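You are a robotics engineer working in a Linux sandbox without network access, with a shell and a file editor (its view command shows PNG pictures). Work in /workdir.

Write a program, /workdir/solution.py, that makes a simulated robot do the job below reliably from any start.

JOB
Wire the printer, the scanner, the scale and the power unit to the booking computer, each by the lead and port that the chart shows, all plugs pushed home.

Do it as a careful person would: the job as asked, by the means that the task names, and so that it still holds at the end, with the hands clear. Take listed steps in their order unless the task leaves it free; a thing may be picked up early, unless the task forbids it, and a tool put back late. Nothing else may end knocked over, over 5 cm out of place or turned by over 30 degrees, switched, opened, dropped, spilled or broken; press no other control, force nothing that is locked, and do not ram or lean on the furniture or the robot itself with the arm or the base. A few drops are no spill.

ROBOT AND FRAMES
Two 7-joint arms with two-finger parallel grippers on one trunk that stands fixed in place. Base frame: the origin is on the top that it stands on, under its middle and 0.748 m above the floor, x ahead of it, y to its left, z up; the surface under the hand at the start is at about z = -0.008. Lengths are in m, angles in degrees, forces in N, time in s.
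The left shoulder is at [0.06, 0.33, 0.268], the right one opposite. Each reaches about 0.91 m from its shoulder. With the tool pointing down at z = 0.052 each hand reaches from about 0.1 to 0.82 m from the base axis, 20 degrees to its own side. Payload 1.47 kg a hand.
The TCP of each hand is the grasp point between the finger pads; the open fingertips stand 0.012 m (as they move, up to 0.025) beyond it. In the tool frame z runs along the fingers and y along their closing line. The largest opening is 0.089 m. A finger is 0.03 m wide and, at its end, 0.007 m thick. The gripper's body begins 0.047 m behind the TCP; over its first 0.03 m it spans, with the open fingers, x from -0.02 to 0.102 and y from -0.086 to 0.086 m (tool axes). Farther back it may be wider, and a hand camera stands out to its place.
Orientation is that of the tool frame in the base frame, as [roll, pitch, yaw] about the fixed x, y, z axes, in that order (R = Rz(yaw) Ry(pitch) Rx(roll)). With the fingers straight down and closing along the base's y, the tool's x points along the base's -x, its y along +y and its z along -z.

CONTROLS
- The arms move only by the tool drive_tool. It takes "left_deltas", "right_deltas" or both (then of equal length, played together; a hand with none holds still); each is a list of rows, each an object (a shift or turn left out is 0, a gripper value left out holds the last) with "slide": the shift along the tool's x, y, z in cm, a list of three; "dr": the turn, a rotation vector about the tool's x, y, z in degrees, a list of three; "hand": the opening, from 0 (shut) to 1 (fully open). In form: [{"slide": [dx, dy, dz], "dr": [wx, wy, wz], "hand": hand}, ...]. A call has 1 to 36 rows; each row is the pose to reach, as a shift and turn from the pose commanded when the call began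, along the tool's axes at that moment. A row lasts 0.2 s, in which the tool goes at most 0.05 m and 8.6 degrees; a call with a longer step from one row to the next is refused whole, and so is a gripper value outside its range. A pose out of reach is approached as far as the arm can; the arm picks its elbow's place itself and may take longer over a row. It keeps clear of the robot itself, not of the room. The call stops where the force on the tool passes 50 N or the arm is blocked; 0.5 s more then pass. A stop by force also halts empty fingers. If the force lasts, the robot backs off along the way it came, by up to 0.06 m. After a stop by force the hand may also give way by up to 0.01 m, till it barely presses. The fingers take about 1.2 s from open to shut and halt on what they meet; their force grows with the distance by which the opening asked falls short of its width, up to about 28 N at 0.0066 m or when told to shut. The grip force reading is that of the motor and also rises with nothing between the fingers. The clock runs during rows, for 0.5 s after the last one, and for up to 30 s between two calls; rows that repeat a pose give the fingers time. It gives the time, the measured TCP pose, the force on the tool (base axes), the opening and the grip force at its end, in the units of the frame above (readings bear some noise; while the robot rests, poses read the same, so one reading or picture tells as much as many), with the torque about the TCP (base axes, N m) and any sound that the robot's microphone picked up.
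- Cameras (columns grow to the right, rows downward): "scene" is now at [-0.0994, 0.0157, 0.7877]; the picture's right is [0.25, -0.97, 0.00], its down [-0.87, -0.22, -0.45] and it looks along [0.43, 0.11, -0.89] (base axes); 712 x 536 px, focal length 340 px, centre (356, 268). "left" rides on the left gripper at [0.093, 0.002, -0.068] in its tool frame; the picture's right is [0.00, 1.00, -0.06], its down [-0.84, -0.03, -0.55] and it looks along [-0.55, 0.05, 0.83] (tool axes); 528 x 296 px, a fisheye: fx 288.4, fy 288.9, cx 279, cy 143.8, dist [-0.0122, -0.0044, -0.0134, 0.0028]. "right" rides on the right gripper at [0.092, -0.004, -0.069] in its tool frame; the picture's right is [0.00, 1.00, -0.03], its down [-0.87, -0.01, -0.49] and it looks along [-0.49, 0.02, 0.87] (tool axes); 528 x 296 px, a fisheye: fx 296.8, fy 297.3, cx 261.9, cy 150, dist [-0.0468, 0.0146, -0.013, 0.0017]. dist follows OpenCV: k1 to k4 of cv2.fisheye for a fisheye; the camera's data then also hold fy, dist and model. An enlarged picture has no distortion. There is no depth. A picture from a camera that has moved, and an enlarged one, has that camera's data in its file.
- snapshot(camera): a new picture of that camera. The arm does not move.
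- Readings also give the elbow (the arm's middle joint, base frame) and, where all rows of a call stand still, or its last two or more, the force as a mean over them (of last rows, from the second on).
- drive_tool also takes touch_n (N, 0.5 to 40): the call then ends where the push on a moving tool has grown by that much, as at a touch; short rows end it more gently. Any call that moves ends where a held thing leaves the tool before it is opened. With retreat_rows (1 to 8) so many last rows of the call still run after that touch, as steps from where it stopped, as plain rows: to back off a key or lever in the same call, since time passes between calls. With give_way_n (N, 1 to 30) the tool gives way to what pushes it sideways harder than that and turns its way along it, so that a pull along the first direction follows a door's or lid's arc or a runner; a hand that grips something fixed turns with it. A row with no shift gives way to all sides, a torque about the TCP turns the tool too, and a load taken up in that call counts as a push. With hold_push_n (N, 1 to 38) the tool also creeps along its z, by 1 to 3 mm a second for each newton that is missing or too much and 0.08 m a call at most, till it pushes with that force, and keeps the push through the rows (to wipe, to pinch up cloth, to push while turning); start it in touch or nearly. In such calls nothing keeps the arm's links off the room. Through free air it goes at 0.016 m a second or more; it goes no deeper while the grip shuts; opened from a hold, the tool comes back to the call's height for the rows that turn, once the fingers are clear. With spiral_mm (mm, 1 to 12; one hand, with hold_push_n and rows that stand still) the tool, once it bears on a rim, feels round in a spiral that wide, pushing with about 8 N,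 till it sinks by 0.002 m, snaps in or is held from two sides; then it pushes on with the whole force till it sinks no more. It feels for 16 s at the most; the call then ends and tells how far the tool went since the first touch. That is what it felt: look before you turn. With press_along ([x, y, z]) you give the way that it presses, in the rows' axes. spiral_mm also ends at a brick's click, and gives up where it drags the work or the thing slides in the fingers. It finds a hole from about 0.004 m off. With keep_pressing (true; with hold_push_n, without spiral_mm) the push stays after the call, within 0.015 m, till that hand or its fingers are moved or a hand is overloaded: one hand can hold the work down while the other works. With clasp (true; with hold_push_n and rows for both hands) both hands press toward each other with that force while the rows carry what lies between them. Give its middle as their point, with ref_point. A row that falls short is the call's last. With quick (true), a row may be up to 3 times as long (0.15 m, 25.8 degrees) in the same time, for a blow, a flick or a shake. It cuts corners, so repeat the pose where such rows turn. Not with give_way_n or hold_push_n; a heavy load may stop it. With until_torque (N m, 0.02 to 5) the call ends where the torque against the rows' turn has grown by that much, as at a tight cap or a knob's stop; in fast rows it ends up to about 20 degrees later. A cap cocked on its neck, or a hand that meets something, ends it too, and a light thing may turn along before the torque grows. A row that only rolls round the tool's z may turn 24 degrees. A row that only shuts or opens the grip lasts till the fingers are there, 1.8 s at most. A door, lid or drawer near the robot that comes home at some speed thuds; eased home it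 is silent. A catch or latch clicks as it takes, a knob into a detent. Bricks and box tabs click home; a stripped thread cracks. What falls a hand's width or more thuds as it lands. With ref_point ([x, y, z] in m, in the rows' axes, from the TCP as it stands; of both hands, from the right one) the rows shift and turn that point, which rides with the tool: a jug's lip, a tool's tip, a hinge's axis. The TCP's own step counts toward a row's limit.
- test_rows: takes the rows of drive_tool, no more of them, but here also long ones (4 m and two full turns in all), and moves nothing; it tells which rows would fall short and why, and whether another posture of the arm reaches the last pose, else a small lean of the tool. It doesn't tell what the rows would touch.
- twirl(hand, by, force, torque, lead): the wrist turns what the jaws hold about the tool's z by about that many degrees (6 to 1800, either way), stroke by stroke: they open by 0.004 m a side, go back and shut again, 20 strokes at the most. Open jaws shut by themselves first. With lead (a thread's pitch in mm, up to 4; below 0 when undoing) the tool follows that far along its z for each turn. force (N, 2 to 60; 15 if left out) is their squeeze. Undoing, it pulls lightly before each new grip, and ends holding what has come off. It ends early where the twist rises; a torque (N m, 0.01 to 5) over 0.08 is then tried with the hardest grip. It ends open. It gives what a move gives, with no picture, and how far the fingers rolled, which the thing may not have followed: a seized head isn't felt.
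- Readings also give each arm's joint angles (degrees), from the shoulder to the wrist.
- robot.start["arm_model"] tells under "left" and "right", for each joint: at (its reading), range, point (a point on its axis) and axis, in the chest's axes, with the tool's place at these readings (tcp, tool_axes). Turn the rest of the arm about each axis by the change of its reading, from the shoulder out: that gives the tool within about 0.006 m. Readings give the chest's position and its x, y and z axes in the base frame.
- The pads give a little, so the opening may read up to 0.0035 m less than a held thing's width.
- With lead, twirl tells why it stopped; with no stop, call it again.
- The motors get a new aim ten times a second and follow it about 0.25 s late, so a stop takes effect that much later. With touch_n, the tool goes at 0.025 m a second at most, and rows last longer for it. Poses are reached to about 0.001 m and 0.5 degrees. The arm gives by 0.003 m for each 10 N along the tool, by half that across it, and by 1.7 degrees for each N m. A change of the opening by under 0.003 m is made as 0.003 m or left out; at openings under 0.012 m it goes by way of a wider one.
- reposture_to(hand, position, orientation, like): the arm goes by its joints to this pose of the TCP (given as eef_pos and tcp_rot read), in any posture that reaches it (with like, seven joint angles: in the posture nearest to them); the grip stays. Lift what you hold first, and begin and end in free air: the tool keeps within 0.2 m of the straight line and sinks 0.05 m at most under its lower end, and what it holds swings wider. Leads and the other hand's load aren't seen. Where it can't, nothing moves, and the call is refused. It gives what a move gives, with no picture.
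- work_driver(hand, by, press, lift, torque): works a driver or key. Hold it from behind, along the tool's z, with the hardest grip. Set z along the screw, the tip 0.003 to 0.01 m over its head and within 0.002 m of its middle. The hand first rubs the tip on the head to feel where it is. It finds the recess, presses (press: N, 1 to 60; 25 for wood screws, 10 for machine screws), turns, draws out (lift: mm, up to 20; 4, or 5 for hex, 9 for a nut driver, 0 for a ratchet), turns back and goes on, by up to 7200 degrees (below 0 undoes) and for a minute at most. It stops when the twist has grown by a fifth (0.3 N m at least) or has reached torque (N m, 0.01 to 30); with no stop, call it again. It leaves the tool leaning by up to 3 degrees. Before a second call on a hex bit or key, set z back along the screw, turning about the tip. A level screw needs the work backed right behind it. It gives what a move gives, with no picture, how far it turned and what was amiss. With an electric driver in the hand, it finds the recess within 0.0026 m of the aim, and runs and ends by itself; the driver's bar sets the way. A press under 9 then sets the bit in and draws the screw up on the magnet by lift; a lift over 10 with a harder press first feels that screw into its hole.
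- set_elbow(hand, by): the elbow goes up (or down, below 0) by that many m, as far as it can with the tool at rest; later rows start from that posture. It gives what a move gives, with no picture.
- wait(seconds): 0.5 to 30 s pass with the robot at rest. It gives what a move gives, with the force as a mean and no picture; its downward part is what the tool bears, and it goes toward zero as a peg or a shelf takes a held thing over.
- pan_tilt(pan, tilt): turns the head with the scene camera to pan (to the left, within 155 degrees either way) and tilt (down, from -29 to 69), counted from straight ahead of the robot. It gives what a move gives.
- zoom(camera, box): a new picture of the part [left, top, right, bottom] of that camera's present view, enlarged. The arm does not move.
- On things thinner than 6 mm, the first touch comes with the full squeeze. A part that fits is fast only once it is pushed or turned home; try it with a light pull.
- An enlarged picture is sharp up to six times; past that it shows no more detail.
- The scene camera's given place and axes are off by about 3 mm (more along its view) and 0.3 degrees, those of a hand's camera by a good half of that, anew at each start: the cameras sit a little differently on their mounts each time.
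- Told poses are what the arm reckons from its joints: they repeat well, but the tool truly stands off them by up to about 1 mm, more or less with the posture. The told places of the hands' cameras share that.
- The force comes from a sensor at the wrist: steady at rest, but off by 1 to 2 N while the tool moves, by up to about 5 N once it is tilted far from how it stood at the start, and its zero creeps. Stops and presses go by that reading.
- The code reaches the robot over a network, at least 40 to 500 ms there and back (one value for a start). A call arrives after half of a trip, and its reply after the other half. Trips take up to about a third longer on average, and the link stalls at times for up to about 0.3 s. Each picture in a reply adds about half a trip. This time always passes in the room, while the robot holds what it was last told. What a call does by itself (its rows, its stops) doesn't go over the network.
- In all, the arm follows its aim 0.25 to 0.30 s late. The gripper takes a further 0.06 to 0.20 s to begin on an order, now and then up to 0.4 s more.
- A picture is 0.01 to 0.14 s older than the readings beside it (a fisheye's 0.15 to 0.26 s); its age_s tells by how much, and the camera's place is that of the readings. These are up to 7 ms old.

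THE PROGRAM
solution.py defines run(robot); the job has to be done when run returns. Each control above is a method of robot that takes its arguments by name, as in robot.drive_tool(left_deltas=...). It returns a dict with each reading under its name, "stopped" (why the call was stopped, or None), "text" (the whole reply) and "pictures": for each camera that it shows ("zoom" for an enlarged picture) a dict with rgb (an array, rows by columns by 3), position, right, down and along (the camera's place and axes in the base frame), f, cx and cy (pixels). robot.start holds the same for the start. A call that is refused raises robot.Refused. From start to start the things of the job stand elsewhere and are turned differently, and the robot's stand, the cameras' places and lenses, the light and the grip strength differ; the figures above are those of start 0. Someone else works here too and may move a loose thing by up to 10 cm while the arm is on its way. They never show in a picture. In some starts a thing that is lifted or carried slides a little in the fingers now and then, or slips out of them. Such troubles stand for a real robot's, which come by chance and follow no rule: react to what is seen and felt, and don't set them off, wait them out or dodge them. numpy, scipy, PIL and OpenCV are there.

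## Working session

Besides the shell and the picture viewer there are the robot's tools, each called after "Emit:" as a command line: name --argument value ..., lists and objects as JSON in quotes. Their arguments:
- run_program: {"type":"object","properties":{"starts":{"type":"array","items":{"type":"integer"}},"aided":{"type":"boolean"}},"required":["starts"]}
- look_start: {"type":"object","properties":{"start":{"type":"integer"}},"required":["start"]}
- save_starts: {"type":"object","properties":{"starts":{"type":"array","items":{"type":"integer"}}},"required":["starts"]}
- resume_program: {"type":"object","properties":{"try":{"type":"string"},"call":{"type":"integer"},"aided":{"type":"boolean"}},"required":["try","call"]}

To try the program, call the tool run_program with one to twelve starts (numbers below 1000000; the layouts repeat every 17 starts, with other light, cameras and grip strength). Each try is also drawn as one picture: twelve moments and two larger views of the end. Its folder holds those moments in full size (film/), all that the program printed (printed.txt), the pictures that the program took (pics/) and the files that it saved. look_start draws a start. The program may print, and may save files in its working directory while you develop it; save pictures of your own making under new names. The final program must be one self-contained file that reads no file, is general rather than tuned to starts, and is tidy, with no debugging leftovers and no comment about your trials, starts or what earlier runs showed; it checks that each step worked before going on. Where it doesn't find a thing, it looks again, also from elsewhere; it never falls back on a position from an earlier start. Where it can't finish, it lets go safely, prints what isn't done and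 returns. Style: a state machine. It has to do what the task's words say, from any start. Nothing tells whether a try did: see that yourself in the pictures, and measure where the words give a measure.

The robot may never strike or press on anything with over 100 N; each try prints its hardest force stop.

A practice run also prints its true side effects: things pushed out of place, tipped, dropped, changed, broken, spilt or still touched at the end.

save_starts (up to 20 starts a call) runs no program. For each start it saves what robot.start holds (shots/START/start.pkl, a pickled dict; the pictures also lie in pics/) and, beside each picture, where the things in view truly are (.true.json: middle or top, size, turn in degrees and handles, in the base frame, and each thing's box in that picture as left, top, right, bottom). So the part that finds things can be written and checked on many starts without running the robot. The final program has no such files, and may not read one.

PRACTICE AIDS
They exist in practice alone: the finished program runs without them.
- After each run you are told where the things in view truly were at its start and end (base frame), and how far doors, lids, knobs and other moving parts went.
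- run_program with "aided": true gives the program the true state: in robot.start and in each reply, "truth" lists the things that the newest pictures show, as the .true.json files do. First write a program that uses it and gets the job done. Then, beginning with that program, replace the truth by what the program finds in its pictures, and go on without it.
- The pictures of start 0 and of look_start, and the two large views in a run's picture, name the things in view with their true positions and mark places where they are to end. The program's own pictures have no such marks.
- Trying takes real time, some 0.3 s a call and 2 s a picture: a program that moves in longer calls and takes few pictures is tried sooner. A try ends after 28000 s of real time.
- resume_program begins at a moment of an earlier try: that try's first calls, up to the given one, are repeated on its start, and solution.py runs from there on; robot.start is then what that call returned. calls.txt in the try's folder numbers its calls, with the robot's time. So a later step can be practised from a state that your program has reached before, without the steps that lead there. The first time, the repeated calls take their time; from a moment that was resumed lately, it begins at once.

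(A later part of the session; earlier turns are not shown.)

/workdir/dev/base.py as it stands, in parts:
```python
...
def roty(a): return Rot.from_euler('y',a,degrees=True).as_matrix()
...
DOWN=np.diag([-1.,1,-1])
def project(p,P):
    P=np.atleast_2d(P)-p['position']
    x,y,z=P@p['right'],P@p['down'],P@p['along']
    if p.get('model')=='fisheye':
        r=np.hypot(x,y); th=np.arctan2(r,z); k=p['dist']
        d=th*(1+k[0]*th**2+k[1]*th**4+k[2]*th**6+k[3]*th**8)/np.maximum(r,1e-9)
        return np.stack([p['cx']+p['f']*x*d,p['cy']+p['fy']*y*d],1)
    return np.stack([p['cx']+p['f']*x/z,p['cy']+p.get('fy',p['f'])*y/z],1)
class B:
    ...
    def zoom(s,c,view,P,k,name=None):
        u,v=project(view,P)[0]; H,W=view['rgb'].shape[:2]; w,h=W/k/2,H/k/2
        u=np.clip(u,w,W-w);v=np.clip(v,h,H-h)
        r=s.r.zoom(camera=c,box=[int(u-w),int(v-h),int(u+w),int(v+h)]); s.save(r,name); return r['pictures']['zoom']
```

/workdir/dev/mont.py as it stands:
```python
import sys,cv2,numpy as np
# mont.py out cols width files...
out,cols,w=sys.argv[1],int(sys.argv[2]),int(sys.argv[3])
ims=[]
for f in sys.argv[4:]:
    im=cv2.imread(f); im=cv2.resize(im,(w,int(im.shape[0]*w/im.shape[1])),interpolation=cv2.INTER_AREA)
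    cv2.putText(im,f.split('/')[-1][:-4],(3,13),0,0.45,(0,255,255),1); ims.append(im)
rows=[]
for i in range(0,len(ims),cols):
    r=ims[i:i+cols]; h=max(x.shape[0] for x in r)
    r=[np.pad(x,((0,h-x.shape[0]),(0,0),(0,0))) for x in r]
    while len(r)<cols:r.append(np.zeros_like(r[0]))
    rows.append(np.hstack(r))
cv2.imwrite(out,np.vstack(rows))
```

View /workdir/tmp/m0.png

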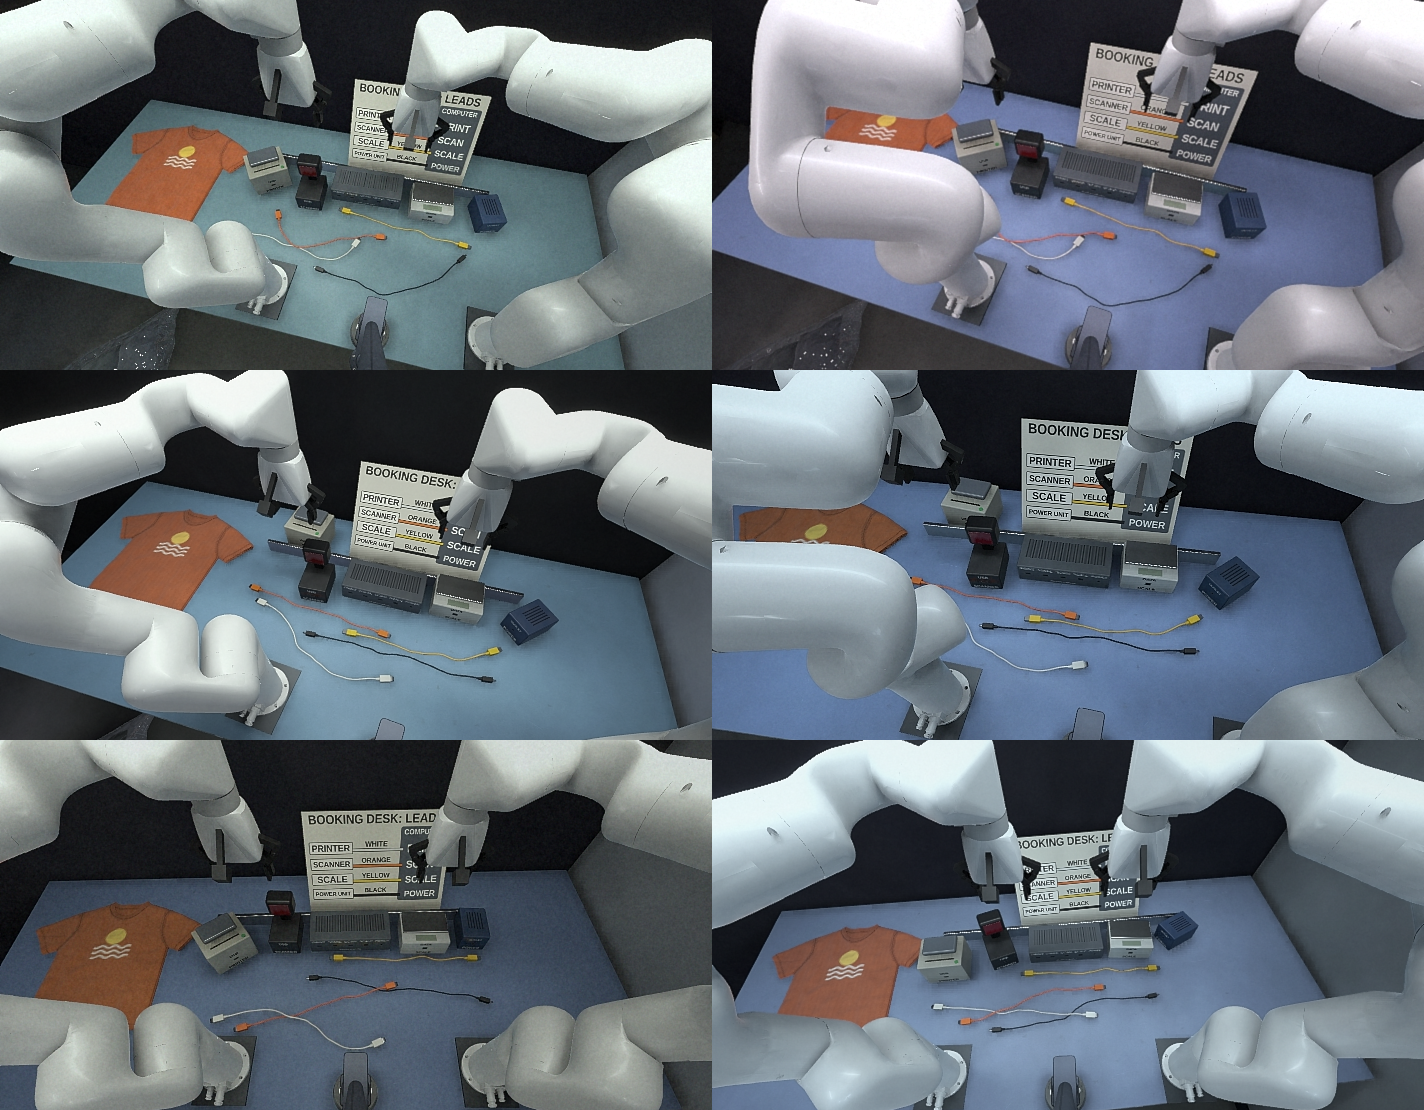

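```bash
cd /workdir; cat >> dev/base.py <<'E'
def rodr(a,t):
    K=np.array([[0,-a[2],a[1]],[a[2],0,-a[0]],[-a[1],a[0],0]]); return np.eye(3)+np.sin(t)*K+(1-np.cos(t))*K@K
class Kin:
    def __init__(s,start,h):
        m=start['arm_model'][h]; c=np.array(start['chest position'])
        s.at=np.array(m['at']); s.rng=np.array(m['range']); s.pt=np.array(m['point'])+c; s.ax=np.array(m['axis']); s.ax/=np.linalg.norm(s.ax,axis=1)[:,None]
        s.tcp=np.array(m['tcp'])+c; s.R=np.array(m['tool_axes']).T
    def fk(s,q):
        R=np.eye(3);t=np.zeros(3);P=[];A=[]
        for i in range(7):
            P.append(R@s.pt[i]+t);A.append(R@s.ax[i])
            Ri=rodr(s.ax[i],np.radians(q[i]-s.at[i])); t=t+R@(s.pt[i]-Ri@s.pt[i]); R=R@Ri
        return R@s.tcp+t,R@s.R,np.array(P),np.array(A)
    def ik(s,p,R,q,n=60):
        q=np.array(q,float)
        for _ in range(n):
            p1,R1,P,A=s.fk(q); e=np.r_[p-p1,0.3*Rot.from_matrix(R@R1.T).as_rotvec()]
            if np.linalg.norm(e)<1e-5:break
            J=np.vstack([np.cross(A,p1-P).T,0.3*A.T]); W=np.array([1,1,.1,1,1,1,1]);J=J*W
            dq=np.degrees(W*(J.T@np.linalg.solve(J@J.T+1e-4*np.eye(6),e))); dq*=min(1,15/np.abs(dq).max())
            q=np.clip(q+dq,s.rng[:,0],s.rng[:,1])
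        return q,np.linalg.norm(e)
def goq(b,h,q):
    k=Kin(b.r.start if 'arm_model' in b.r.start else pickle.load(open('/workdir/shots/0/start.pkl','rb')),h); p,R,_,_=k.fk(q)
    try:
        b.s=b.r.reposture_to(hand=h,position=list(p),orientation=list(Rot.from_matrix(R).as_euler('xyz',degrees=True)),like=list(map(float,q)))
        print('goq',h,np.round(q),np.round(p,4),'->',b.s[h+'_eef_pos'],b.s[h+'_joint angles'],b.s['stopped'],b.s['time_s'])
        return True
    except b.r.Refused as e: print('refused',h,e); return False
E
python3 - <<'E'
import sys; sys.path.insert(0,'dev')
from base import *
np.set_printoptions(precision=4,suppress=True)
for i in (0,7):
  d=pickle.load(open(f'shots/{i}/start.pkl','rb'))
  for h in ('left','right'):
    k=Kin(d,h); p,R,P,A=k.fk(np.zeros(7)); print(h,p,R.round(2).tolist()); print(np.c_[P,A])
k=Kin(d,'right')
for q in ([0,-45,0,120,0,105,0],[-60,-30,0,130,0,80,0],[-120,-15,0,135,0,60,0],[-150,0,0,135,0,45,0],[0,-70,0,120,0,130,0]):
    p,R,P,A=k.fk(q); print(q,p,R[:,2],P[3],P[5])
for i in range(17):
  d=pickle.load(open(f'shots/{i}/start.pkl','rb'))
  o=[]
  for h in ('left','right'):
    R=Rot.from_euler('xyz',d[h+'_tcp_rot'],degrees=True).as_matrix(); c=d['pictures'][h]
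    o+=[(R.T@(c['position']-d[h+'_eef_pos'])).round(3),(R.T@c['along']).round(2),c['f'],c['cy']]
  print(*o)
E
```

```text
left [-0.0409  0.33    1.1503] [[-1.0, -0.0, -0.0], [0.0, -1.0, -0.0], [-0.0, -0.0, 1.0]]
[[ 0.0601  0.3299  0.2679  0.      0.     -1.    ]
 [ 0.0601  0.3299  0.2679  0.0001  1.      0.    ]
 [ 0.0602  0.3299  0.5609 -0.      0.     -1.    ]
 [ 0.1126  0.3299  0.561   0.0001  1.      0.    ]
 [ 0.0352  0.3299  0.9035 -0.      0.0001 -1.    ]
 [ 0.0352  0.3299  0.9035  0.0002  1.      0.0001]
 [-0.0408  0.33    1.0005  0.      0.0001 -1.    ]]
right [-0.0408 -0.3302  1.1502] [[-1.0, -0.0, 0.0], [0.0, -1.0, -0.0], [0.0, -0.0, 1.0]]
[[ 0.0601 -0.3301  0.2679  0.      0.      1.    ]
 [ 0.0601 -0.3301  0.2679  0.      1.      0.    ]
 [ 0.0601 -0.3301  0.5609  0.0001 -0.      1.    ]
 [ 0.1126 -0.3301  0.5609  0.0001  1.      0.    ]
 [ 0.0352 -0.3301  0.9034  0.0001 -0.      1.    ]
 [ 0.0352 -0.3301  0.9034  0.0002  1.      0.    ]
 [-0.0408 -0.3301  1.0004  0.0001 -0.      1.    ]]
left [-0.0411  0.33    1.1503] [[-1.0, -0.0, -0.0], [0.0, -1.0, -0.0], [-0.0, -0.0, 1.0]]
[[ 0.06    0.33    0.2679  0.      0.     -1.    ]
 [ 0.06    0.33    0.2679 -0.      1.      0.    ]
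 [ 0.06    0.33    0.5609  0.     -0.     -1.    ]
 [ 0.1124  0.33    0.5609  0.0001  1.      0.    ]
 [ 0.0349  0.33    0.9035  0.0001  0.     -1.    ]
 [ 0.0349  0.33    0.9035  0.0002  1.      0.    ]
 [-0.0411  0.33    1.0005  0.0002  0.     -1.    ]]
right [-0.041  -0.3301  1.1503] [[-1.0, -0.0, -0.0], [0.0, -1.0, -0.0], [-0.0, -0.0, 1.0]]
[[ 0.06   -0.33    0.2679  0.      0.      1.    ]
 [ 0.06   -0.33    0.2679  0.      1.      0.    ]
 [ 0.06   -0.33    0.5609  0.     -0.      1.    ]
 [ 0.1125 -0.33    0.5609  0.0001  1.      0.    ]
 [ 0.0349 -0.33    0.9035 -0.0001 -0.      1.    ]
 [ 0.0349 -0.33    0.9035  0.0001  1.      0.0001]
 [-0.0411 -0.33    1.0005 -0.     -0.      1.    ]]
[0, -45, 0, 120, 0, 105, 0] [ 0.2766 -0.3301  0.429 ] [ 0.      0.0001 -1.    ] [-0.1101 -0.33    0.5122] [ 0.2007 -0.33    0.6758]
[-60, -30, 0, 130, 0, 80, 0] [ 0.2227 -0.6121  0.318 ] [ 0.  0. -1.] [ 0.0094 -0.2425  0.5479] [ 0.1849 -0.5463  0.5648]
[-120, -15, 0, 135, 0, 60, 0] [-0.1332 -0.6644  0.2137] [-0. -0. -1.] [ 0.0726 -0.3082  0.5645] [-0.0952 -0.5987  0.4604]
[-150, 0, 0, 135, 0, 45, 0] [-0.3085 -0.5426  0.1268] [-0.  0. -1.] [ 0.0145 -0.3562  0.5609] [-0.2427 -0.5047  0.3736]
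[0, -70, 0, 120, 0, 130, 0] [ 0.0911 -0.3301  0.4503] [ 0.      0.0001 -1.    ] [-0.1974 -0.33    0.4174] [ 0.0151 -0.33    0.6971]
[ 0.092  0.002 -0.068] [-0.55  0.05  0.83] 288.4 143.8 [ 0.092 -0.005 -0.07 ] [-0.49  0.02  0.87] 296.8 150.0
[ 0.09   0.002 -0.066] [-0.58  0.03  0.82] 278.1 154.2 [ 0.092 -0.001 -0.069] [-0.53  0.07  0.85] 282.2 148.8
[ 0.085 -0.003 -0.069] [-0.54 -0.05  0.84] 267.3 143.6 [ 0.089  0.    -0.065] [-0.48  0.01  0.88] 296.0 147.2
[ 0.085  0.007 -0.067] [-0.51 -0.03  0.86] 288.3 152.7 [ 0.09  -0.006 -0.069] [-0.47 -0.03  0.88] 294.1 155.5
[ 0.086  0.005 -0.067] [-0.44 -0.05  0.9 ] 279.3 153.1 [ 0.091  0.003 -0.067] [-0.52  0.01  0.86] 272.9 147.9
[ 0.082 -0.004 -0.066] [-0.51 -0.04  0.86] 287.9 146.1 [ 0.086  0.002 -0.069] [-0.58  0.03  0.81] 284.7 151.8
[ 0.086  0.002 -0.068] [-0.55 -0.06  0.83] 291.1 149.7 [ 0.091 -0.003 -0.065] [-0.56  0.02  0.83] 273.2 142.9
[ 0.086 -0.002 -0.067] [-0.57 -0.01  0.82] 293.9 149.8 [ 0.09  -0.003 -0.066] [-0.5  -0.03  0.87] 277.1 151.4
[ 0.085  0.005 -0.07 ] [-0.46 -0.04  0.89] 300.3 141.4 [ 0.084 -0.001 -0.068] [-0.55  0.03  0.83] 287.3 154.4
[ 0.093 -0.002 -0.07 ] [-0.57 -0.03  0.82] 284.0 148.0 [ 0.094 -0.    -0.069] [-0.45 -0.06  0.89] 283.0 153.6
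[ 0.087 -0.    -0.066] [-0.47 -0.02  0.88] 293.2 149.1 [ 0.086 -0.003 -0.07 ] [-0.57 -0.07  0.82] 298.1 142.3
[ 0.093 -0.004 -0.069] [-0.57  0.04  0.82] 300.0 140.6 [ 0.094 -0.    -0.07 ] [-0.5  -0.07  0.86] 293.0 143.5
[ 0.085 -0.002 -0.07 ] [-0.49  0.03  0.87] 304.4 144.5 [ 0.085  0.002 -0.065] [-0.56 -0.01  0.83] 298.3 149.7
[ 0.093  0.003 -0.067] [-0.54 -0.02  0.84] 284.3 145.6 [ 0.093  0.    -0.07 ] [-0.47 -0.01  0.88] 281.0 148.4
[ 0.089  0.006 -0.065] [-0.46  0.06  0.89] 296.2 148.2 [ 0.092  0.005 -0.071] [-0.52 -0.06  0.85] 278.3 143.9
[ 0.092 -0.003 -0.066] [-0.46  0.06  0.88] 277.6 154.9 [ 0.089  0.001 -0.065] [-0.58 -0.    0.82] 267.5 146.8
[ 0.087 -0.    -0.068] [-0.55  0.03  0.83] 278.3 149.3 [ 0.088 -0.002 -0.067] [-0.55  0.01  0.84] 264.7 139.1
```

```bash
cd /workdir; cat dev/base.py > solution.py; cat >> solution.py <<'E'
def run(robot):
    b=B(robot)
    for h in ('left','right'):
        q=b.s[h+'_joint angles']
        goq(b,h,[0,-55,0,100,0,135,np.clip(q[6],-90,90)])
    T={}
    def note(r):
        for t in r.get('truth',[]): T[t['name'],tuple(np.round(t['centre'],2))]=t
    note(robot.start)
    r=robot.snapshot(camera='scene'); note(r); v=r['pictures']['scene']
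    c=[t for t in T.values() if t['name']=='desk scanner'][0]['centre']
    y=c[1]-0.2
    def z(P,k):
        u,w=project(v,P)[0]; W,H=712/k/2,536/k/2
        u=np.clip(u,W,712-W);w=np.clip(w,H,536-H)
        note(robot.zoom(camera='scene',box=[int(u-W),int(w-H),int(u+W),int(w+H)]))
    z([0.42,y,0.03],6)
    z([0.62,y-0.08,0.14],3.5)
    z([0.45,y+0.28,0.05],4)
    z([0.45,y-0.3,0.03],4)
    z([0.33,y,0.0],1.6)
    pickle.dump(T,open('truth.pkl','wb'))
E
```

```text
(no output)
```

Emit:
run_program --starts '[1,2,3,4,5,6,7,8,9,10,12,16]' --aided true

```text
start 1: the program ran to its end; ended at 4 s after 8 calls; force stops 0; side effects: none; picture: runs/005_start1/film.png
truly, at the start (base frame, m): white lead middle [0.115, 0.063, 0.0]; white plug middle [0.206, 0.252, 0.003], turned -51.0 degrees; white plug middle [0.099, -0.161, 0.003], turned 169.0 degrees; orange lead middle [0.275, 0.079, 0.0]; orange plug middle [0.256, 0.29, 0.003], turned 5.0 degrees; orange plug middle [0.295, -0.132, 0.003], turned -175.0 degrees; yellow lead middle [0.373, -0.185, 0.001]; yellow plug middle [0.305, 0.003, 0.004], turned 21.0 degrees; yellow plug middle [0.366, -0.372, 0.004], turned 151.0 degrees; black lead middle [0.357, -0.074, 0.001]; black plug middle [0.318, 0.148, 0.004], turned 41.0 degrees; black plug middle [0.276, -0.292, 0.004], turned 126.0 degrees; desk scanner middle [0.45, 0.161, 0.08], turned -79.0 degrees; desk scale middle [0.483, -0.291, 0.033], turned -92.0 degrees; booking computer middle [0.462, -0.062, 0.029], turned -91.0 degrees; waybill printer middle [0.431, 0.303, 0.053], turned -66.0 degrees
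truly, at the end (base frame, m): white lead middle [0.115, 0.063, 0.0]; white plug middle [0.206, 0.252, 0.003], turned -51.0 degrees; white plug middle [0.099, -0.161, 0.003], turned 169.0 degrees; orange lead middle [0.275, 0.079, 0.0]; orange plug middle [0.256, 0.29, 0.003], turned 5.0 degrees; orange plug middle [0.295, -0.132, 0.003], turned -175.0 degrees; yellow lead middle [0.373, -0.185, 0.001]; yellow plug middle [0.305, 0.003, 0.004], turned 21.0 degrees; yellow plug middle [0.366, -0.372, 0.004], turned 151.0 degrees; black lead middle [0.357, -0.074, 0.001]; black plug middle [0.318, 0.148, 0.004], turned 41.0 degrees; black plug middle [0.276, -0.292, 0.004], turned 126.0 degrees; desk scanner middle [0.45, 0.161, 0.08], turned -79.0 degrees; booking computer middle [0.462, -0.062, 0.029], turned -91.0 degrees; waybill printer middle [0.431, 0.303, 0.053], turned -66.0 degrees; wiring chart middle [0.648, -0.13, 0.13], turned -88.0 degrees
refused left it found no way there; nothing moved
goq right [  0. -55.   0. 100.   0. 135. -90.] [ 0.1133 -0.33    0.5293] -> [0.1131, -0.3301, 0.5293] [-0.8, -55.1, 0.0, 100.0, 0.2, 135.0, -90.9] None 2.2

start 2: the program ran to its end; ended at 4 s after 8 calls; force stops 0; side effects: none; picture: runs/005_start2/film.png
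truly, at the start (base frame, m): white lead middle [0.199, 0.206, 0.002]; white plug middle [0.3, 0.377, 0.005], turned -60.0 degrees; white plug middle [0.212, -0.013, 0.005], turned -177.0 degrees; orange lead middle [0.29, 0.064, 0.002]; orange plug middle [0.29, 0.275, 0.005], turned 2.0 degrees; orange plug middle [0.267, -0.145, 0.005], turned 169.0 degrees; yellow lead middle [0.307, -0.119, 0.003]; yellow plug middle [0.333, 0.081, 0.006], turned -2.0 degrees; yellow plug middle [0.271, -0.315, 0.006], turned 169.0 degrees; black lead middle [0.389, -0.184, 0.002]; black plug middle [0.384, 0.042, 0.006], turned 47.0 degrees; black plug middle [0.281, -0.398, 0.006], turned 137.0 degrees; desk scanner middle [0.475, 0.155, 0.082], turned -86.0 degrees; booking computer middle [0.488, -0.039, 0.031], turned -86.0 degrees; desk scale middle [0.479, -0.261, 0.035], turned -95.0 degrees; waybill printer middle [0.413, 0.326, 0.055], turned -49.0 degrees
truly, at the end (base frame, m): white lead middle [0.199, 0.206, 0.002]; white plug middle [0.3, 0.377, 0.005], turned -60.0 degrees; white plug middle [0.212, -0.013, 0.005], turned -177.0 degrees; orange lead middle [0.29, 0.064, 0.002]; orange plug middle [0.29, 0.275, 0.005], turned 2.0 degrees; orange plug middle [0.267, -0.145, 0.005], turned 169.0 degrees; yellow lead middle [0.307, -0.119, 0.003]; yellow plug middle [0.333, 0.081, 0.006], turned -2.0 degrees; yellow plug middle [0.271, -0.315, 0.006], turned 169.0 degrees; black lead middle [0.389, -0.184, 0.002]; black plug middle [0.384, 0.042, 0.006], turned 47.0 degrees; black plug middle [0.281, -0.398, 0.006], turned 137.0 degrees; desk scanner middle [0.475, 0.155, 0.082], turned -86.0 degrees; booking computer middle [0.488, -0.039, 0.031], turned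 -86.0 degrees; waybill printer middle [0.413, 0.326, 0.055], turned -49.0 degrees; wiring chart middle [0.646, -0.089, 0.132], turned -86.0 degrees
refused left it found no way there; nothing moved
goq right [  0. -55.   0. 100.   0. 135. -90.] [ 0.1136 -0.33    0.5291] -> [0.1133, -0.3298, 0.529] [-1.1, -55.2, 0.1, 100.1, 0.2, 134.8, -90.9] None 2.2

start 3: the program ran to its end; ended at 5 s after 8 calls; force stops 0; side effects: none; picture: runs/005_start3/film.png
truly, at the start (base frame, m): white lead middle [0.275, 0.225, -0.007]; white plug middle [0.234, 0.429, -0.004], turned 48.0 degrees; white plug middle [0.286, 0.006, -0.004], turned -153.0 degrees; orange lead middle [0.235, 0.161, -0.007]; orange plug middle [0.216, 0.348, -0.004], turned 51.0 degrees; orange plug middle [0.237, -0.027, -0.004], turned -128.0 degrees; yellow lead middle [0.383, -0.001, -0.006]; yellow plug middle [0.375, 0.202, -0.003], turned 2.0 degrees; yellow plug middle [0.391, -0.204, -0.003], turned -178.0 degrees; black lead middle [0.324, -0.074, -0.006]; black plug middle [0.302, 0.171, -0.003], turned 5.0 degrees; black plug middle [0.347, -0.32, -0.003], turned -175.0 degrees; waybill printer middle [0.444, 0.48, 0.046], turned -94.0 degrees; desk scanner middle [0.475, 0.335, 0.073], turned -98.0 degrees; desk scale middle [0.461, -0.088, 0.026], turned -93.0 degrees; wiring chart middle [0.635, 0.06, 0.123], turned -90.0 degrees
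truly, at the end (base frame, m): white lead middle [0.275, 0.225, -0.007]; white plug middle [0.234, 0.429, -0.004], turned 48.0 degrees; white plug middle [0.286, 0.006, -0.004], turned -153.0 degrees; orange lead middle [0.235, 0.161, -0.007]; orange plug middle [0.216, 0.348, -0.004], turned 51.0 degrees; orange plug middle [0.237, -0.027, -0.004], turned -128.0 degrees; yellow lead middle [0.383, -0.001, -0.006]; yellow plug middle [0.375, 0.202, -0.003], turned 2.0 degrees; yellow plug middle [0.391, -0.204, -0.003], turned -178.0 degrees; black lead middle [0.324, -0.074, -0.006]; black plug middle [0.302, 0.171, -0.003], turned 5.0 degrees; black plug middle [0.347, -0.32, -0.003], turned -175.0 degrees; waybill printer middle [0.444, 0.48, 0.046], turned -94.0 degrees; desk scanner middle [0.475, 0.335, 0.073], turned -98.0 degrees; desk scale middle [0.461, -0.088, 0.026], turned -93.0 degrees; wiring chart middle [0.635, 0.06, 0.123], turned -90.0 degrees
refused left it found no way there; nothing moved
refused right it found no way there; nothing moved

start 4: the program ran to its end; ended at 1 s after 8 calls; force stops 0; side effects: none; picture: runs/005_start4/film.png
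truly, at the start (base frame, m): white lead middle [0.179, 0.044, 0.003]; white plug middle [0.252, 0.255, 0.005], turned -7.0 degrees; white plug middle [0.094, -0.167, 0.005], turned 172.0 degrees; orange lead middle [0.344, 0.012, 0.003]; orange plug middle [0.366, 0.195, 0.005], turned -39.0 degrees; orange plug middle [0.371, -0.176, 0.005], turned 145.0 degrees; yellow lead middle [0.334, -0.095, 0.004]; yellow plug middle [0.265, 0.087, 0.007], turned 27.0 degrees; yellow plug middle [0.345, -0.292, 0.007], turned 178.0 degrees; black lead middle [0.311, -0.124, 0.004]; black plug middle [0.391, 0.105, 0.006], turned -30.0 degrees; black plug middle [0.293, -0.367, 0.006], turned -176.0 degrees; desk scale middle [0.468, -0.26, 0.035], turned -92.0 degrees; booking computer middle [0.462, -0.044, 0.032], turned -95.0 degrees; wiring chart middle [0.64, -0.117, 0.133], turned -91.0 degrees; desk scanner middle [0.479, 0.149, 0.083], turned -87.0 degrees
truly, at the end (base frame, m): white lead middle [0.179, 0.044, 0.003]; white plug middle [0.252, 0.255, 0.005], turned -7.0 degrees; white plug middle [0.094, -0.167, 0.005], turned 172.0 degrees; orange lead middle [0.344, 0.012, 0.003]; orange plug middle [0.366, 0.195, 0.005], turned -39.0 degrees; orange plug middle [0.371, -0.176, 0.005], turned 145.0 degrees; yellow lead middle [0.334, -0.095, 0.004]; yellow plug middle [0.265, 0.087, 0.007], turned 27.0 degrees; yellow plug middle [0.345, -0.292, 0.007], turned 178.0 degrees; black lead middle [0.311, -0.124, 0.004]; black plug middle [0.391, 0.105, 0.006], turned -30.0 degrees; black plug middle [0.293, -0.367, 0.006], turned -176.0 degrees; desk scale middle [0.468, -0.26, 0.035], turned -92.0 degrees; booking computer middle [0.462, -0.044, 0.032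], turned -95.0 degrees; wiring chart middle [0.64, -0.117, 0.133], turned -91.0 degrees; desk scanner middle [0.479, 0.149, 0.083], turned -87.0 degrees
refused left it found no way there; nothing moved
refused right it found no way there; nothing moved

start 5: the program ran to its end; ended at 1 s after 8 calls; force stops 0; side effects: none; picture: runs/005_start5/film.png
truly, at the start (base frame, m): white lead middle [0.232, 0.114, -0.003]; white plug middle [0.22, 0.311, -0.001], turned 47.0 degrees; white plug middle [0.16, -0.095, -0.001], turned 178.0 degrees; orange lead middle [0.282, 0.012, -0.003]; orange plug middle [0.319, 0.214, -0.001], turned -26.0 degrees; orange plug middle [0.218, -0.169, -0.001], turned 119.0 degrees; yellow lead middle [0.335, -0.189, -0.003]; yellow plug middle [0.381, 0.006, 0.001], turned -16.0 degrees; yellow plug middle [0.226, -0.338, 0.001], turned 111.0 degrees; black lead middle [0.275, -0.232, -0.003]; black plug middle [0.263, 0.014, 0.0], turned -6.0 degrees; black plug middle [0.299, -0.477, 0.0], turned -172.0 degrees; desk scale middle [0.442, -0.269, 0.029], turned -90.0 degrees; booking computer middle [0.465, -0.05, 0.026], turned -94.0 degrees; desk scanner middle [0.425, 0.169, 0.077], turned -88.0 degrees; power unit middle [0.391, -0.428, 0.029], turned -91.0 degrees
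truly, at the end (base frame, m): white lead middle [0.232, 0.114, -0.003]; white plug middle [0.22, 0.311, -0.001], turned 47.0 degrees; white plug middle [0.16, -0.095, -0.001], turned 178.0 degrees; orange lead middle [0.282, 0.012, -0.003]; orange plug middle [0.319, 0.214, -0.001], turned -26.0 degrees; orange plug middle [0.218, -0.169, -0.001], turned 119.0 degrees; yellow lead middle [0.335, -0.189, -0.003]; yellow plug middle [0.381, 0.006, 0.001], turned -16.0 degrees; yellow plug middle [0.226, -0.338, 0.001], turned 111.0 degrees; black lead middle [0.275, -0.232, -0.003]; black plug middle [0.263, 0.014, 0.0], turned -6.0 degrees; black plug middle [0.299, -0.477, 0.0], turned -172.0 degrees; desk scale middle [0.442, -0.269, 0.029], turned -90.0 degrees; booking computer middle [0.465, -0.05, 0.026], turned -94.0 degrees; desk scanner middle [0.425, 0.169, 0.077], turned -88.0 degrees; power unit middle [0.391, -0.428, 0.029], turned -91.0 degrees
refused left it found no way there; nothing moved
refused right it found no way there; nothing moved

start 6: the program ran to its end; ended at 4 s after 8 calls; force stops 0; side effects: none; picture: runs/005_start6/film.png
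truly, at the start (base frame, m): white lead middle [0.21, 0.262, -0.001]; white plug middle [0.298, 0.469, 0.002], turned -5.0 degrees; white plug middle [0.194, 0.047, 0.002], turned -160.0 degrees; orange lead middle [0.33, 0.303, -0.001]; orange plug middle [0.339, 0.514, 0.002], turned -2.0 degrees; orange plug middle [0.321, 0.092, 0.002], turned 178.0 degrees; yellow lead middle [0.31, -0.024, 0.0]; yellow plug middle [0.291, 0.178, 0.003], turned 8.0 degrees; yellow plug middle [0.371, -0.212, 0.003], turned -144.0 degrees; black lead middle [0.267, 0.039, 0.0]; black plug middle [0.249, 0.285, 0.003], turned 7.0 degrees; black plug middle [0.284, -0.206, 0.003], turned -168.0 degrees; desk scanner middle [0.41, 0.331, 0.079], turned -83.0 degrees; desk scale middle [0.49, -0.083, 0.032], turned -86.0 degrees; booking computer middle [0.465, 0.134, 0.028], turned -86.0 degrees; waybill printer middle [0.588, 0.432, 0.052], turned -93.0 degrees
truly, at the end (base frame, m): white lead middle [0.21, 0.262, -0.001]; white plug middle [0.298, 0.469, 0.002], turned -5.0 degrees; white plug middle [0.194, 0.047, 0.002], turned -160.0 degrees; orange lead middle [0.33, 0.303, -0.001]; orange plug middle [0.339, 0.514, 0.002], turned -2.0 degrees; orange plug middle [0.321, 0.092, 0.002], turned 178.0 degrees; yellow lead middle [0.31, -0.024, 0.0]; yellow plug middle [0.291, 0.178, 0.003], turned 8.0 degrees; yellow plug middle [0.371, -0.212, 0.003], turned -144.0 degrees; black lead middle [0.267, 0.039, 0.0]; black plug middle [0.249, 0.285, 0.003], turned 7.0 degrees; black plug middle [0.284, -0.206, 0.003], turned -168.0 degrees; desk scale middle [0.49, -0.083, 0.032], turned -86.0 degrees; booking computer middle [0.465, 0.134, 0.028], turned -86.0 degrees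; wiring chart middle [0.647, 0.079, 0.129], turned -85.0 degrees; power unit middle [0.479, -0.286, 0.031], turned -134.0 degrees
goq left [  0. -55.   0. 100.   0. 135.  90.] [0.1134 0.3301 0.5292] -> [0.1135, 0.3304, 0.5294] [0.4, -55.0, -0.1, 99.9, -0.1, 135.0, 90.3] None 2.2
refused right it found no way there; nothing moved

start 7: the program ran to its end; ended at 4 s after 8 calls; force stops 0; side effects: none; picture: runs/005_start7/film.png
truly, at the start (base frame, m): white lead middle [0.224, -0.473, 0.002]; white plug middle [0.246, -0.249, 0.005], turned -5.0 degrees; white plug middle [0.107, -0.646, 0.005], turned 104.0 degrees; orange lead middle [0.289, -0.226, 0.003]; orange plug middle [0.302, -0.028, 0.005], turned -17.0 degrees; orange plug middle [0.328, -0.418, 0.005], turned 179.0 degrees; yellow lead middle [0.194, -0.473, 0.003]; yellow plug middle [0.282, -0.3, 0.006], turned -31.0 degrees; yellow plug middle [0.209, -0.657, 0.006], turned -147.0 degrees; black lead middle [0.354, -0.42, 0.003]; black plug middle [0.348, -0.173, 0.006], turned 1.0 degrees; black plug middle [0.36, -0.667, 0.006], turned -179.0 degrees; waybill printer middle [0.435, -0.103, 0.055], turned -86.0 degrees; desk scanner middle [0.434, -0.251, 0.082], turned -96.0 degrees; power unit middle [0.389, -0.842, 0.034], turned -101.0 degrees; desk scale middle [0.439, -0.658, 0.035], turned -90.0 degrees
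truly, at the end (base frame, m): white lead middle [0.224, -0.473, 0.002]; white plug middle [0.246, -0.249, 0.005], turned -5.0 degrees; white plug middle [0.107, -0.646, 0.005], turned 104.0 degrees; orange lead middle [0.289, -0.226, 0.003]; orange plug middle [0.302, -0.028, 0.005], turned -17.0 degrees; orange plug middle [0.328, -0.418, 0.005], turned 179.0 degrees; yellow lead middle [0.194, -0.473, 0.003]; yellow plug middle [0.282, -0.3, 0.006], turned -31.0 degrees; yellow plug middle [0.209, -0.657, 0.006], turned -147.0 degrees; black lead middle [0.354, -0.42, 0.003]; black plug middle [0.348, -0.173, 0.006], turned 1.0 degrees; black plug middle [0.36, -0.667, 0.006], turned -179.0 degrees; waybill printer middle [0.435, -0.103, 0.055], turned -86.0 degrees; desk scanner middle [0.434, -0.251, 0.082], turned -96.0 degrees; power unit middle [0.389, -0.842, 0.034], turned -101.0 degrees; desk scale middle [0.439, -0.658, 0.035], turned -90.0 degrees
refused left it found no way there; nothing moved
refused right it found no way there; nothing moved

start 8: the program ran to its end; ended at 1 s after 8 calls; force stops 0; side effects: none; picture: runs/005_start8/film.png
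truly, at the start (base frame, m): white lead middle [0.239, 0.15, 0.001]; white plug middle [0.259, 0.38, 0.003], turned -5.0 degrees; white plug middle [0.218, -0.081, 0.003], turned 175.0 degrees; orange lead middle [0.275, 0.092, 0.002]; orange plug middle [0.209, 0.29, 0.003], turned 6.0 degrees; orange plug middle [0.311, -0.113, 0.003], turned -177.0 degrees; yellow lead middle [0.372, -0.093, 0.001]; yellow plug middle [0.368, 0.11, 0.005], turned 1.0 degrees; yellow plug middle [0.376, -0.297, 0.005], turned -179.0 degrees; black lead middle [0.234, -0.041, 0.001]; black plug middle [0.18, 0.197, 0.004], turned 3.0 degrees; black plug middle [0.276, -0.279, 0.004], turned -170.0 degrees; desk scale middle [0.475, -0.227, 0.033], turned -92.0 degrees; booking computer middle [0.47, -0.012, 0.03], turned -87.0 degrees; wiring chart middle [0.644, -0.063, 0.13], turned -84.0 degrees; desk scanner middle [0.449, 0.203, 0.081], turned -69.0 degrees
truly, at the end (base frame, m): white lead middle [0.239, 0.15, 0.001]; white plug middle [0.259, 0.38, 0.003], turned -5.0 degrees; white plug middle [0.218, -0.081, 0.003], turned 175.0 degrees; orange lead middle [0.275, 0.092, 0.002]; orange plug middle [0.209, 0.29, 0.003], turned 6.0 degrees; orange plug middle [0.311, -0.113, 0.003], turned -177.0 degrees; yellow lead middle [0.372, -0.093, 0.001]; yellow plug middle [0.368, 0.11, 0.005], turned 1.0 degrees; yellow plug middle [0.376, -0.297, 0.005], turned -179.0 degrees; black lead middle [0.234, -0.041, 0.001]; black plug middle [0.18, 0.197, 0.004], turned 3.0 degrees; black plug middle [0.276, -0.279, 0.004], turned -170.0 degrees; desk scale middle [0.475, -0.227, 0.033], turned -92.0 degrees; booking computer middle [0.47, -0.012, 0.03], turned -87.0 degrees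; wiring chart middle [0.644, -0.063, 0.13], turned -84.0 degrees; desk scanner middle [0.449, 0.203, 0.081], turned -69.0 degrees
refused left it found no way there; nothing moved
refused right it found no way there; nothing moved

start 9: the program ran to its end; ended at 4 s after 8 calls; force stops 0; side effects: none; picture: runs/005_start9/film.png
truly, at the start (base frame, m): white lead middle [0.282, 0.031, 0.003]; white plug middle [0.297, 0.246, 0.005], turned 26.0 degrees; white plug middle [0.267, -0.184, 0.005], turned -155.0 degrees; orange lead middle [0.353, 0.117, 0.003]; orange plug middle [0.387, 0.326, 0.005], turned -9.0 degrees; orange plug middle [0.318, -0.092, 0.005], turned 172.0 degrees; yellow lead middle [0.337, -0.094, 0.003]; yellow plug middle [0.393, 0.092, 0.007], turned -44.0 degrees; yellow plug middle [0.312, -0.295, 0.007], turned 169.0 degrees; black lead middle [0.202, -0.193, 0.003]; black plug middle [0.253, 0.033, 0.006], turned -42.0 degrees; black plug middle [0.273, -0.416, 0.006], turned -139.0 degrees; desk scale middle [0.438, -0.231, 0.035], turned -101.0 degrees; wiring chart middle [0.631, -0.082, 0.132], turned -96.0 degrees; desk scanner middle [0.492, 0.192, 0.083], turned -111.0 degrees; booking computer middle [0.473, -0.011, 0.032], turned -101.0 degrees
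truly, at the end (base frame, m): white lead middle [0.282, 0.031, 0.003]; white plug middle [0.297, 0.246, 0.005], turned 26.0 degrees; white plug middle [0.267, -0.184, 0.005], turned -155.0 degrees; orange lead middle [0.353, 0.117, 0.003]; orange plug middle [0.387, 0.326, 0.005], turned -9.0 degrees; orange plug middle [0.318, -0.092, 0.005], turned 172.0 degrees; yellow lead middle [0.337, -0.094, 0.003]; yellow plug middle [0.393, 0.092, 0.007], turned -44.0 degrees; yellow plug middle [0.312, -0.295, 0.007], turned 169.0 degrees; black lead middle [0.202, -0.193, 0.003]; black plug middle [0.253, 0.033, 0.006], turned -42.0 degrees; black plug middle [0.273, -0.416, 0.006], turned -139.0 degrees; desk scale middle [0.438, -0.231, 0.035], turned -101.0 degrees; wiring chart middle [0.631, -0.082, 0.132], turned -96.0 degrees; booking computer middle [0.473, -0.011, 0.032], turned -101.0 degrees; power unit middle [0.41, -0.424, 0.035], turned -86.0 degrees
goq left [  0. -55.   0. 100.   0. 135. -90.] [0.1135 0.3301 0.5292] -> [0.1133, 0.33, 0.5292] [-1.3, -55.2, 0.2, 100.1, 0.1, 134.9, -90.8] None 1.9
refused right it found no way there; nothing moved

start 10: the program ran to its end; ended at 1 s after 8 calls; force stops 0; side effects: none; picture: runs/005_start10/film.png
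truly, at the start (base frame, m): white lead middle [0.3, 0.211, -0.003]; white plug middle [0.359, 0.435, -0.001], turned -15.0 degrees; white plug middle [0.241, -0.013, -0.001], turned 165.0 degrees; orange lead middle [0.253, 0.038, -0.001]; orange plug middle [0.342, 0.21, -0.001], turned -59.0 degrees; orange plug middle [0.184, -0.154, -0.001], turned 144.0 degrees; yellow lead middle [0.29, -0.139, -0.003]; yellow plug middle [0.354, 0.039, 0.001], turned -15.0 degrees; yellow plug middle [0.346, -0.29, 0.001], turned -114.0 degrees; black lead middle [0.29, -0.174, 0.0]; black plug middle [0.326, 0.069, 0.0], turned -8.0 degrees; black plug middle [0.25, -0.415, 0.0], turned 162.0 degrees; desk scanner middle [0.458, 0.187, 0.077], turned -111.0 degrees; waybill printer middle [0.471, 0.347, 0.049], turned -133.0 degrees; booking computer middle [0.474, -0.02, 0.026], turned -94.0 degrees; desk scale middle [0.458, -0.242, 0.029], turned -94.0 degrees
truly, at the end (base frame, m): white lead middle [0.3, 0.211, -0.003]; white plug middle [0.359, 0.435, -0.001], turned -15.0 degrees; white plug middle [0.241, -0.013, -0.001], turned 165.0 degrees; orange lead middle [0.253, 0.038, -0.001]; orange plug middle [0.342, 0.21, -0.001], turned -59.0 degrees; orange plug middle [0.184, -0.154, -0.001], turned 144.0 degrees; yellow lead middle [0.29, -0.139, -0.003]; yellow plug middle [0.354, 0.039, 0.001], turned -15.0 degrees; yellow plug middle [0.346, -0.29, 0.001], turned -114.0 degrees; black lead middle [0.29, -0.174, 0.0]; black plug middle [0.326, 0.069, 0.0], turned -8.0 degrees; black plug middle [0.25, -0.415, 0.0], turned 162.0 degrees; desk scanner middle [0.458, 0.187, 0.077], turned -111.0 degrees; waybill printer middle [0.471, 0.347, 0.049], turned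 -133.0 degrees; booking computer middle [0.474, -0.02, 0.026], turned -94.0 degrees; desk scale middle [0.458, -0.242, 0.029], turned -94.0 degrees
refused left it found no way there; nothing moved
refused right it found no way there; nothing moved

start 12: the program ran to its end; ended at 3 s after 8 calls; force stops 0; side effects: none; picture: runs/005_start12/film.png
truly, at the start (base frame, m): white lead middle [0.258, -0.17, -0.001]; white plug middle [0.297, 0.021, 0.001], turned -51.0 degrees; white plug middle [0.21, -0.362, 0.001], turned 130.0 degrees; orange lead middle [0.366, -0.164, -0.001]; orange plug middle [0.336, 0.04, 0.001], turned 12.0 degrees; orange plug middle [0.397, -0.36, 0.001], turned -155.0 degrees; yellow lead middle [0.391, -0.424, -0.001]; yellow plug middle [0.362, -0.225, 0.003], turned 3.0 degrees; yellow plug middle [0.364, -0.612, 0.003], turned 143.0 degrees; black lead middle [0.306, -0.368, -0.001]; black plug middle [0.297, -0.121, 0.002], turned 2.0 degrees; black plug middle [0.315, -0.614, 0.002], turned -178.0 degrees; desk scanner middle [0.432, -0.059, 0.079], turned -85.0 degrees; waybill printer middle [0.467, 0.077, 0.051], turned -83.0 degrees; booking computer middle [0.476, -0.251, 0.028], turned -86.0 degrees; wiring chart middle [0.663, -0.288, 0.129], turned -86.0 degrees
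truly, at the end (base frame, m): white lead middle [0.258, -0.17, -0.001]; white plug middle [0.297, 0.021, 0.001], turned -51.0 degrees; white plug middle [0.21, -0.362, 0.001], turned 130.0 degrees; orange lead middle [0.366, -0.164, -0.001]; orange plug middle [0.336, 0.04, 0.001], turned 12.0 degrees; orange plug middle [0.397, -0.36, 0.001], turned -155.0 degrees; yellow lead middle [0.391, -0.424, -0.001]; yellow plug middle [0.362, -0.225, 0.003], turned 3.0 degrees; yellow plug middle [0.364, -0.612, 0.003], turned 143.0 degrees; black lead middle [0.306, -0.368, -0.001]; black plug middle [0.297, -0.121, 0.002], turned 2.0 degrees; black plug middle [0.315, -0.614, 0.002], turned -178.0 degrees; desk scanner middle [0.432, -0.059, 0.079], turned -85.0 degrees; waybill printer middle [0.467, 0.077, 0.051], turned -83.0 degrees; booking computer middle [0.476, -0.251, 0.028], turned -86.0 degrees; wiring chart middle [0.663, -0.288, 0.129], turned -86.0 degrees
refused left it found no way there; nothing moved
refused right it found no way there; nothing moved

start 16: the program ran to its end; ended at 4 s after 8 calls; force stops 0; side effects: none; picture: runs/005_start16/film.png
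truly, at the start (base frame, m): white lead middle [0.305, -0.148, 0.003]; white plug middle [0.331, 0.07, 0.005], turned 11.0 degrees; white plug middle [0.238, -0.359, 0.005], turned 175.0 degrees; orange lead middle [0.336, -0.203, 0.004]; orange plug middle [0.277, -0.003, 0.005], turned 28.0 degrees; orange plug middle [0.371, -0.41, 0.005], turned -171.0 degrees; yellow lead middle [0.252, -0.526, 0.003]; yellow plug middle [0.286, -0.329, 0.007], turned -17.0 degrees; yellow plug middle [0.277, -0.724, 0.007], turned -162.0 degrees; black lead middle [0.323, -0.453, 0.003]; black plug middle [0.299, -0.218, 0.007], turned 12.0 degrees; black plug middle [0.307, -0.696, 0.006], turned 178.0 degrees; waybill printer middle [0.458, -0.069, 0.055], turned -87.0 degrees; desk scanner middle [0.446, -0.21, 0.083], turned -87.0 degrees; booking computer middle [0.458, -0.407, 0.032], turned -91.0 degrees
truly, at the end (base frame, m): white lead middle [0.305, -0.148, 0.003]; white plug middle [0.331, 0.07, 0.005], turned 11.0 degrees; white plug middle [0.238, -0.359, 0.005], turned 175.0 degrees; orange lead middle [0.336, -0.203, 0.004]; orange plug middle [0.277, -0.003, 0.005], turned 28.0 degrees; orange plug middle [0.371, -0.41, 0.005], turned -171.0 degrees; yellow lead middle [0.252, -0.526, 0.003]; yellow plug middle [0.286, -0.329, 0.007], turned -17.0 degrees; yellow plug middle [0.277, -0.724, 0.007], turned -162.0 degrees; black lead middle [0.323, -0.453, 0.003]; black plug middle [0.299, -0.218, 0.007], turned 12.0 degrees; black plug middle [0.307, -0.696, 0.006], turned 178.0 degrees
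goq left [  0. -55.   0. 100.   0. 135. -90.] [0.1133 0.3298 0.5292] -> [0.1134, 0.3302, 0.529] [-1.1, -55.1, 0.0, 100.1, 0.2, 134.9, -90.8] None 2.3
refused right it found no way there; nothing moved
```

```bash
cd /workdir; ls runs; cat runs/*start7/printed.txt; ls runs/*start7/pics
```

```text
002_start6
003_start0
005_start1
005_start10
005_start12
005_start16
005_start2
005_start3
005_start4
005_start5
005_start6
005_start7
005_start8
005_start9
refused left it found no way there; nothing moved
refused right it found no way there; nothing moved
000_left.json
000_left.png
000_right.json
000_right.png
000_scene.json
000_scene.png
003_scene.json
003_scene.png
004_zoom.json
004_zoom.png
005_zoom.json
005_zoom.png
006_zoom.json
006_zoom.png
007_zoom.json
007_zoom.png
008_zoom.json
008_zoom.png
```

```bash
cd /workdir; cat > tmp/ik1.py <<'E'
import sys; sys.path.insert(0,'dev')
from base import *
np.set_printoptions(precision=1,suppress=True)
d=pickle.load(open(f'shots/0/start.pkl','rb'))
def track(k,q,p,R,W=np.ones(7)):
    q=np.array(q,float);p0,R0,_,_=k.fk(q); w=Rot.from_matrix(R@R0.T).as_rotvec()
    for t in np.linspace(0,1,60)[1:]:
        pt=p0+t*(np.array(p)-p0);Rt=Rot.from_rotvec(w*t).as_matrix()@R0
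        for _ in range(3):
            p1,R1,P,A=k.fk(q); e=np.r_[pt-p1,Rot.from_matrix(Rt@R1.T).as_rotvec()]
            J=np.vstack([np.cross(A,p1-P).T,A.T])*W
            q+=np.degrees(W*(J.T@np.linalg.solve(J@J.T+1e-6*np.eye(6),e)))
    return q
k=Kin(d,'left'); print(track(k,d['left_joint angles'],[.2,.55,.35],DOWN),[55.6, -89.4, -30.7, 123.7, -46.3, 135.2, -161.3])
k=Kin(d,'right'); q=d['right_joint angles']
for p,R,qq in [([.2,-.5,.35],DOWN,[49.9, -85.1, -29.6, 129.7, -38.4, 127.7, -158.9]),([.28,.1,.2],DOWN,[73.8, 4.2, -11.2, 116.8, 1.0, 59.0, -117.9]),([.33,.11,.09],roty(-25)@DOWN,[82.7, 16.2, -19.1, 126.4, -33.5, 31.8, -87.5]),([.289,.104,.057],DOWN,[66.4, 18.9, -4.3, 123.8, 1.7, 37.0, -119.0]),([.332,.031,.057],DOWN,[58.9, 13.1, -5.8, 132.3, 2.3, 34.6, -128.7]),([.365,-.239,.06],DOWN,[41.0, -10.6, -26.0, 159.4, -9.3, 30.7, -156.3])]:
    print(track(k,q,p,R),qq); q=qq
E
python3 tmp/ik1.py; python3 dev/mont.py tmp/a.png 4 400 $(for i in 1 2 3 4 5 6 7 8 9 10 12 16; do ls runs/005_start$i/pics/*zoom.png | head -1; done)
```

```text
[  45.2  -83.1  -34.   125.3  -44.1  127.  -169.7] [55.6, -89.4, -30.7, 123.7, -46.3, 135.2, -161.3]
[  20.   -68.8  -30.   133.1  -29.8  110.1 -182.9] [49.9, -85.1, -29.6, 129.7, -38.4, 127.7, -158.9]
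[  76.2    4.2  -13.6  116.8    1.2   59.1 -118. ] [73.8, 4.2, -11.2, 116.8, 1.0, 59.0, -117.9]
[ 80.9  16.1 -17.1 126.2 -35.   32.2 -86.2] [82.7, 16.2, -19.1, 126.4, -33.5, 31.8, -87.5]
[  67.    19.    -4.9  123.6    2.6   37.6 -119.7] [66.4, 18.9, -4.3, 123.8, 1.7, 37.0, -119.0]
[  60.1   13.2   -7.   132.2    2.8   34.7 -129. ] [58.9, 13.1, -5.8, 132.3, 2.3, 34.6, -128.7]
[  39.3  -10.   -24.2  159.3   -8.2   30.1 -157.5] [41.0, -10.6, -26.0, 159.4, -9.3, 30.7, -156.3]
```

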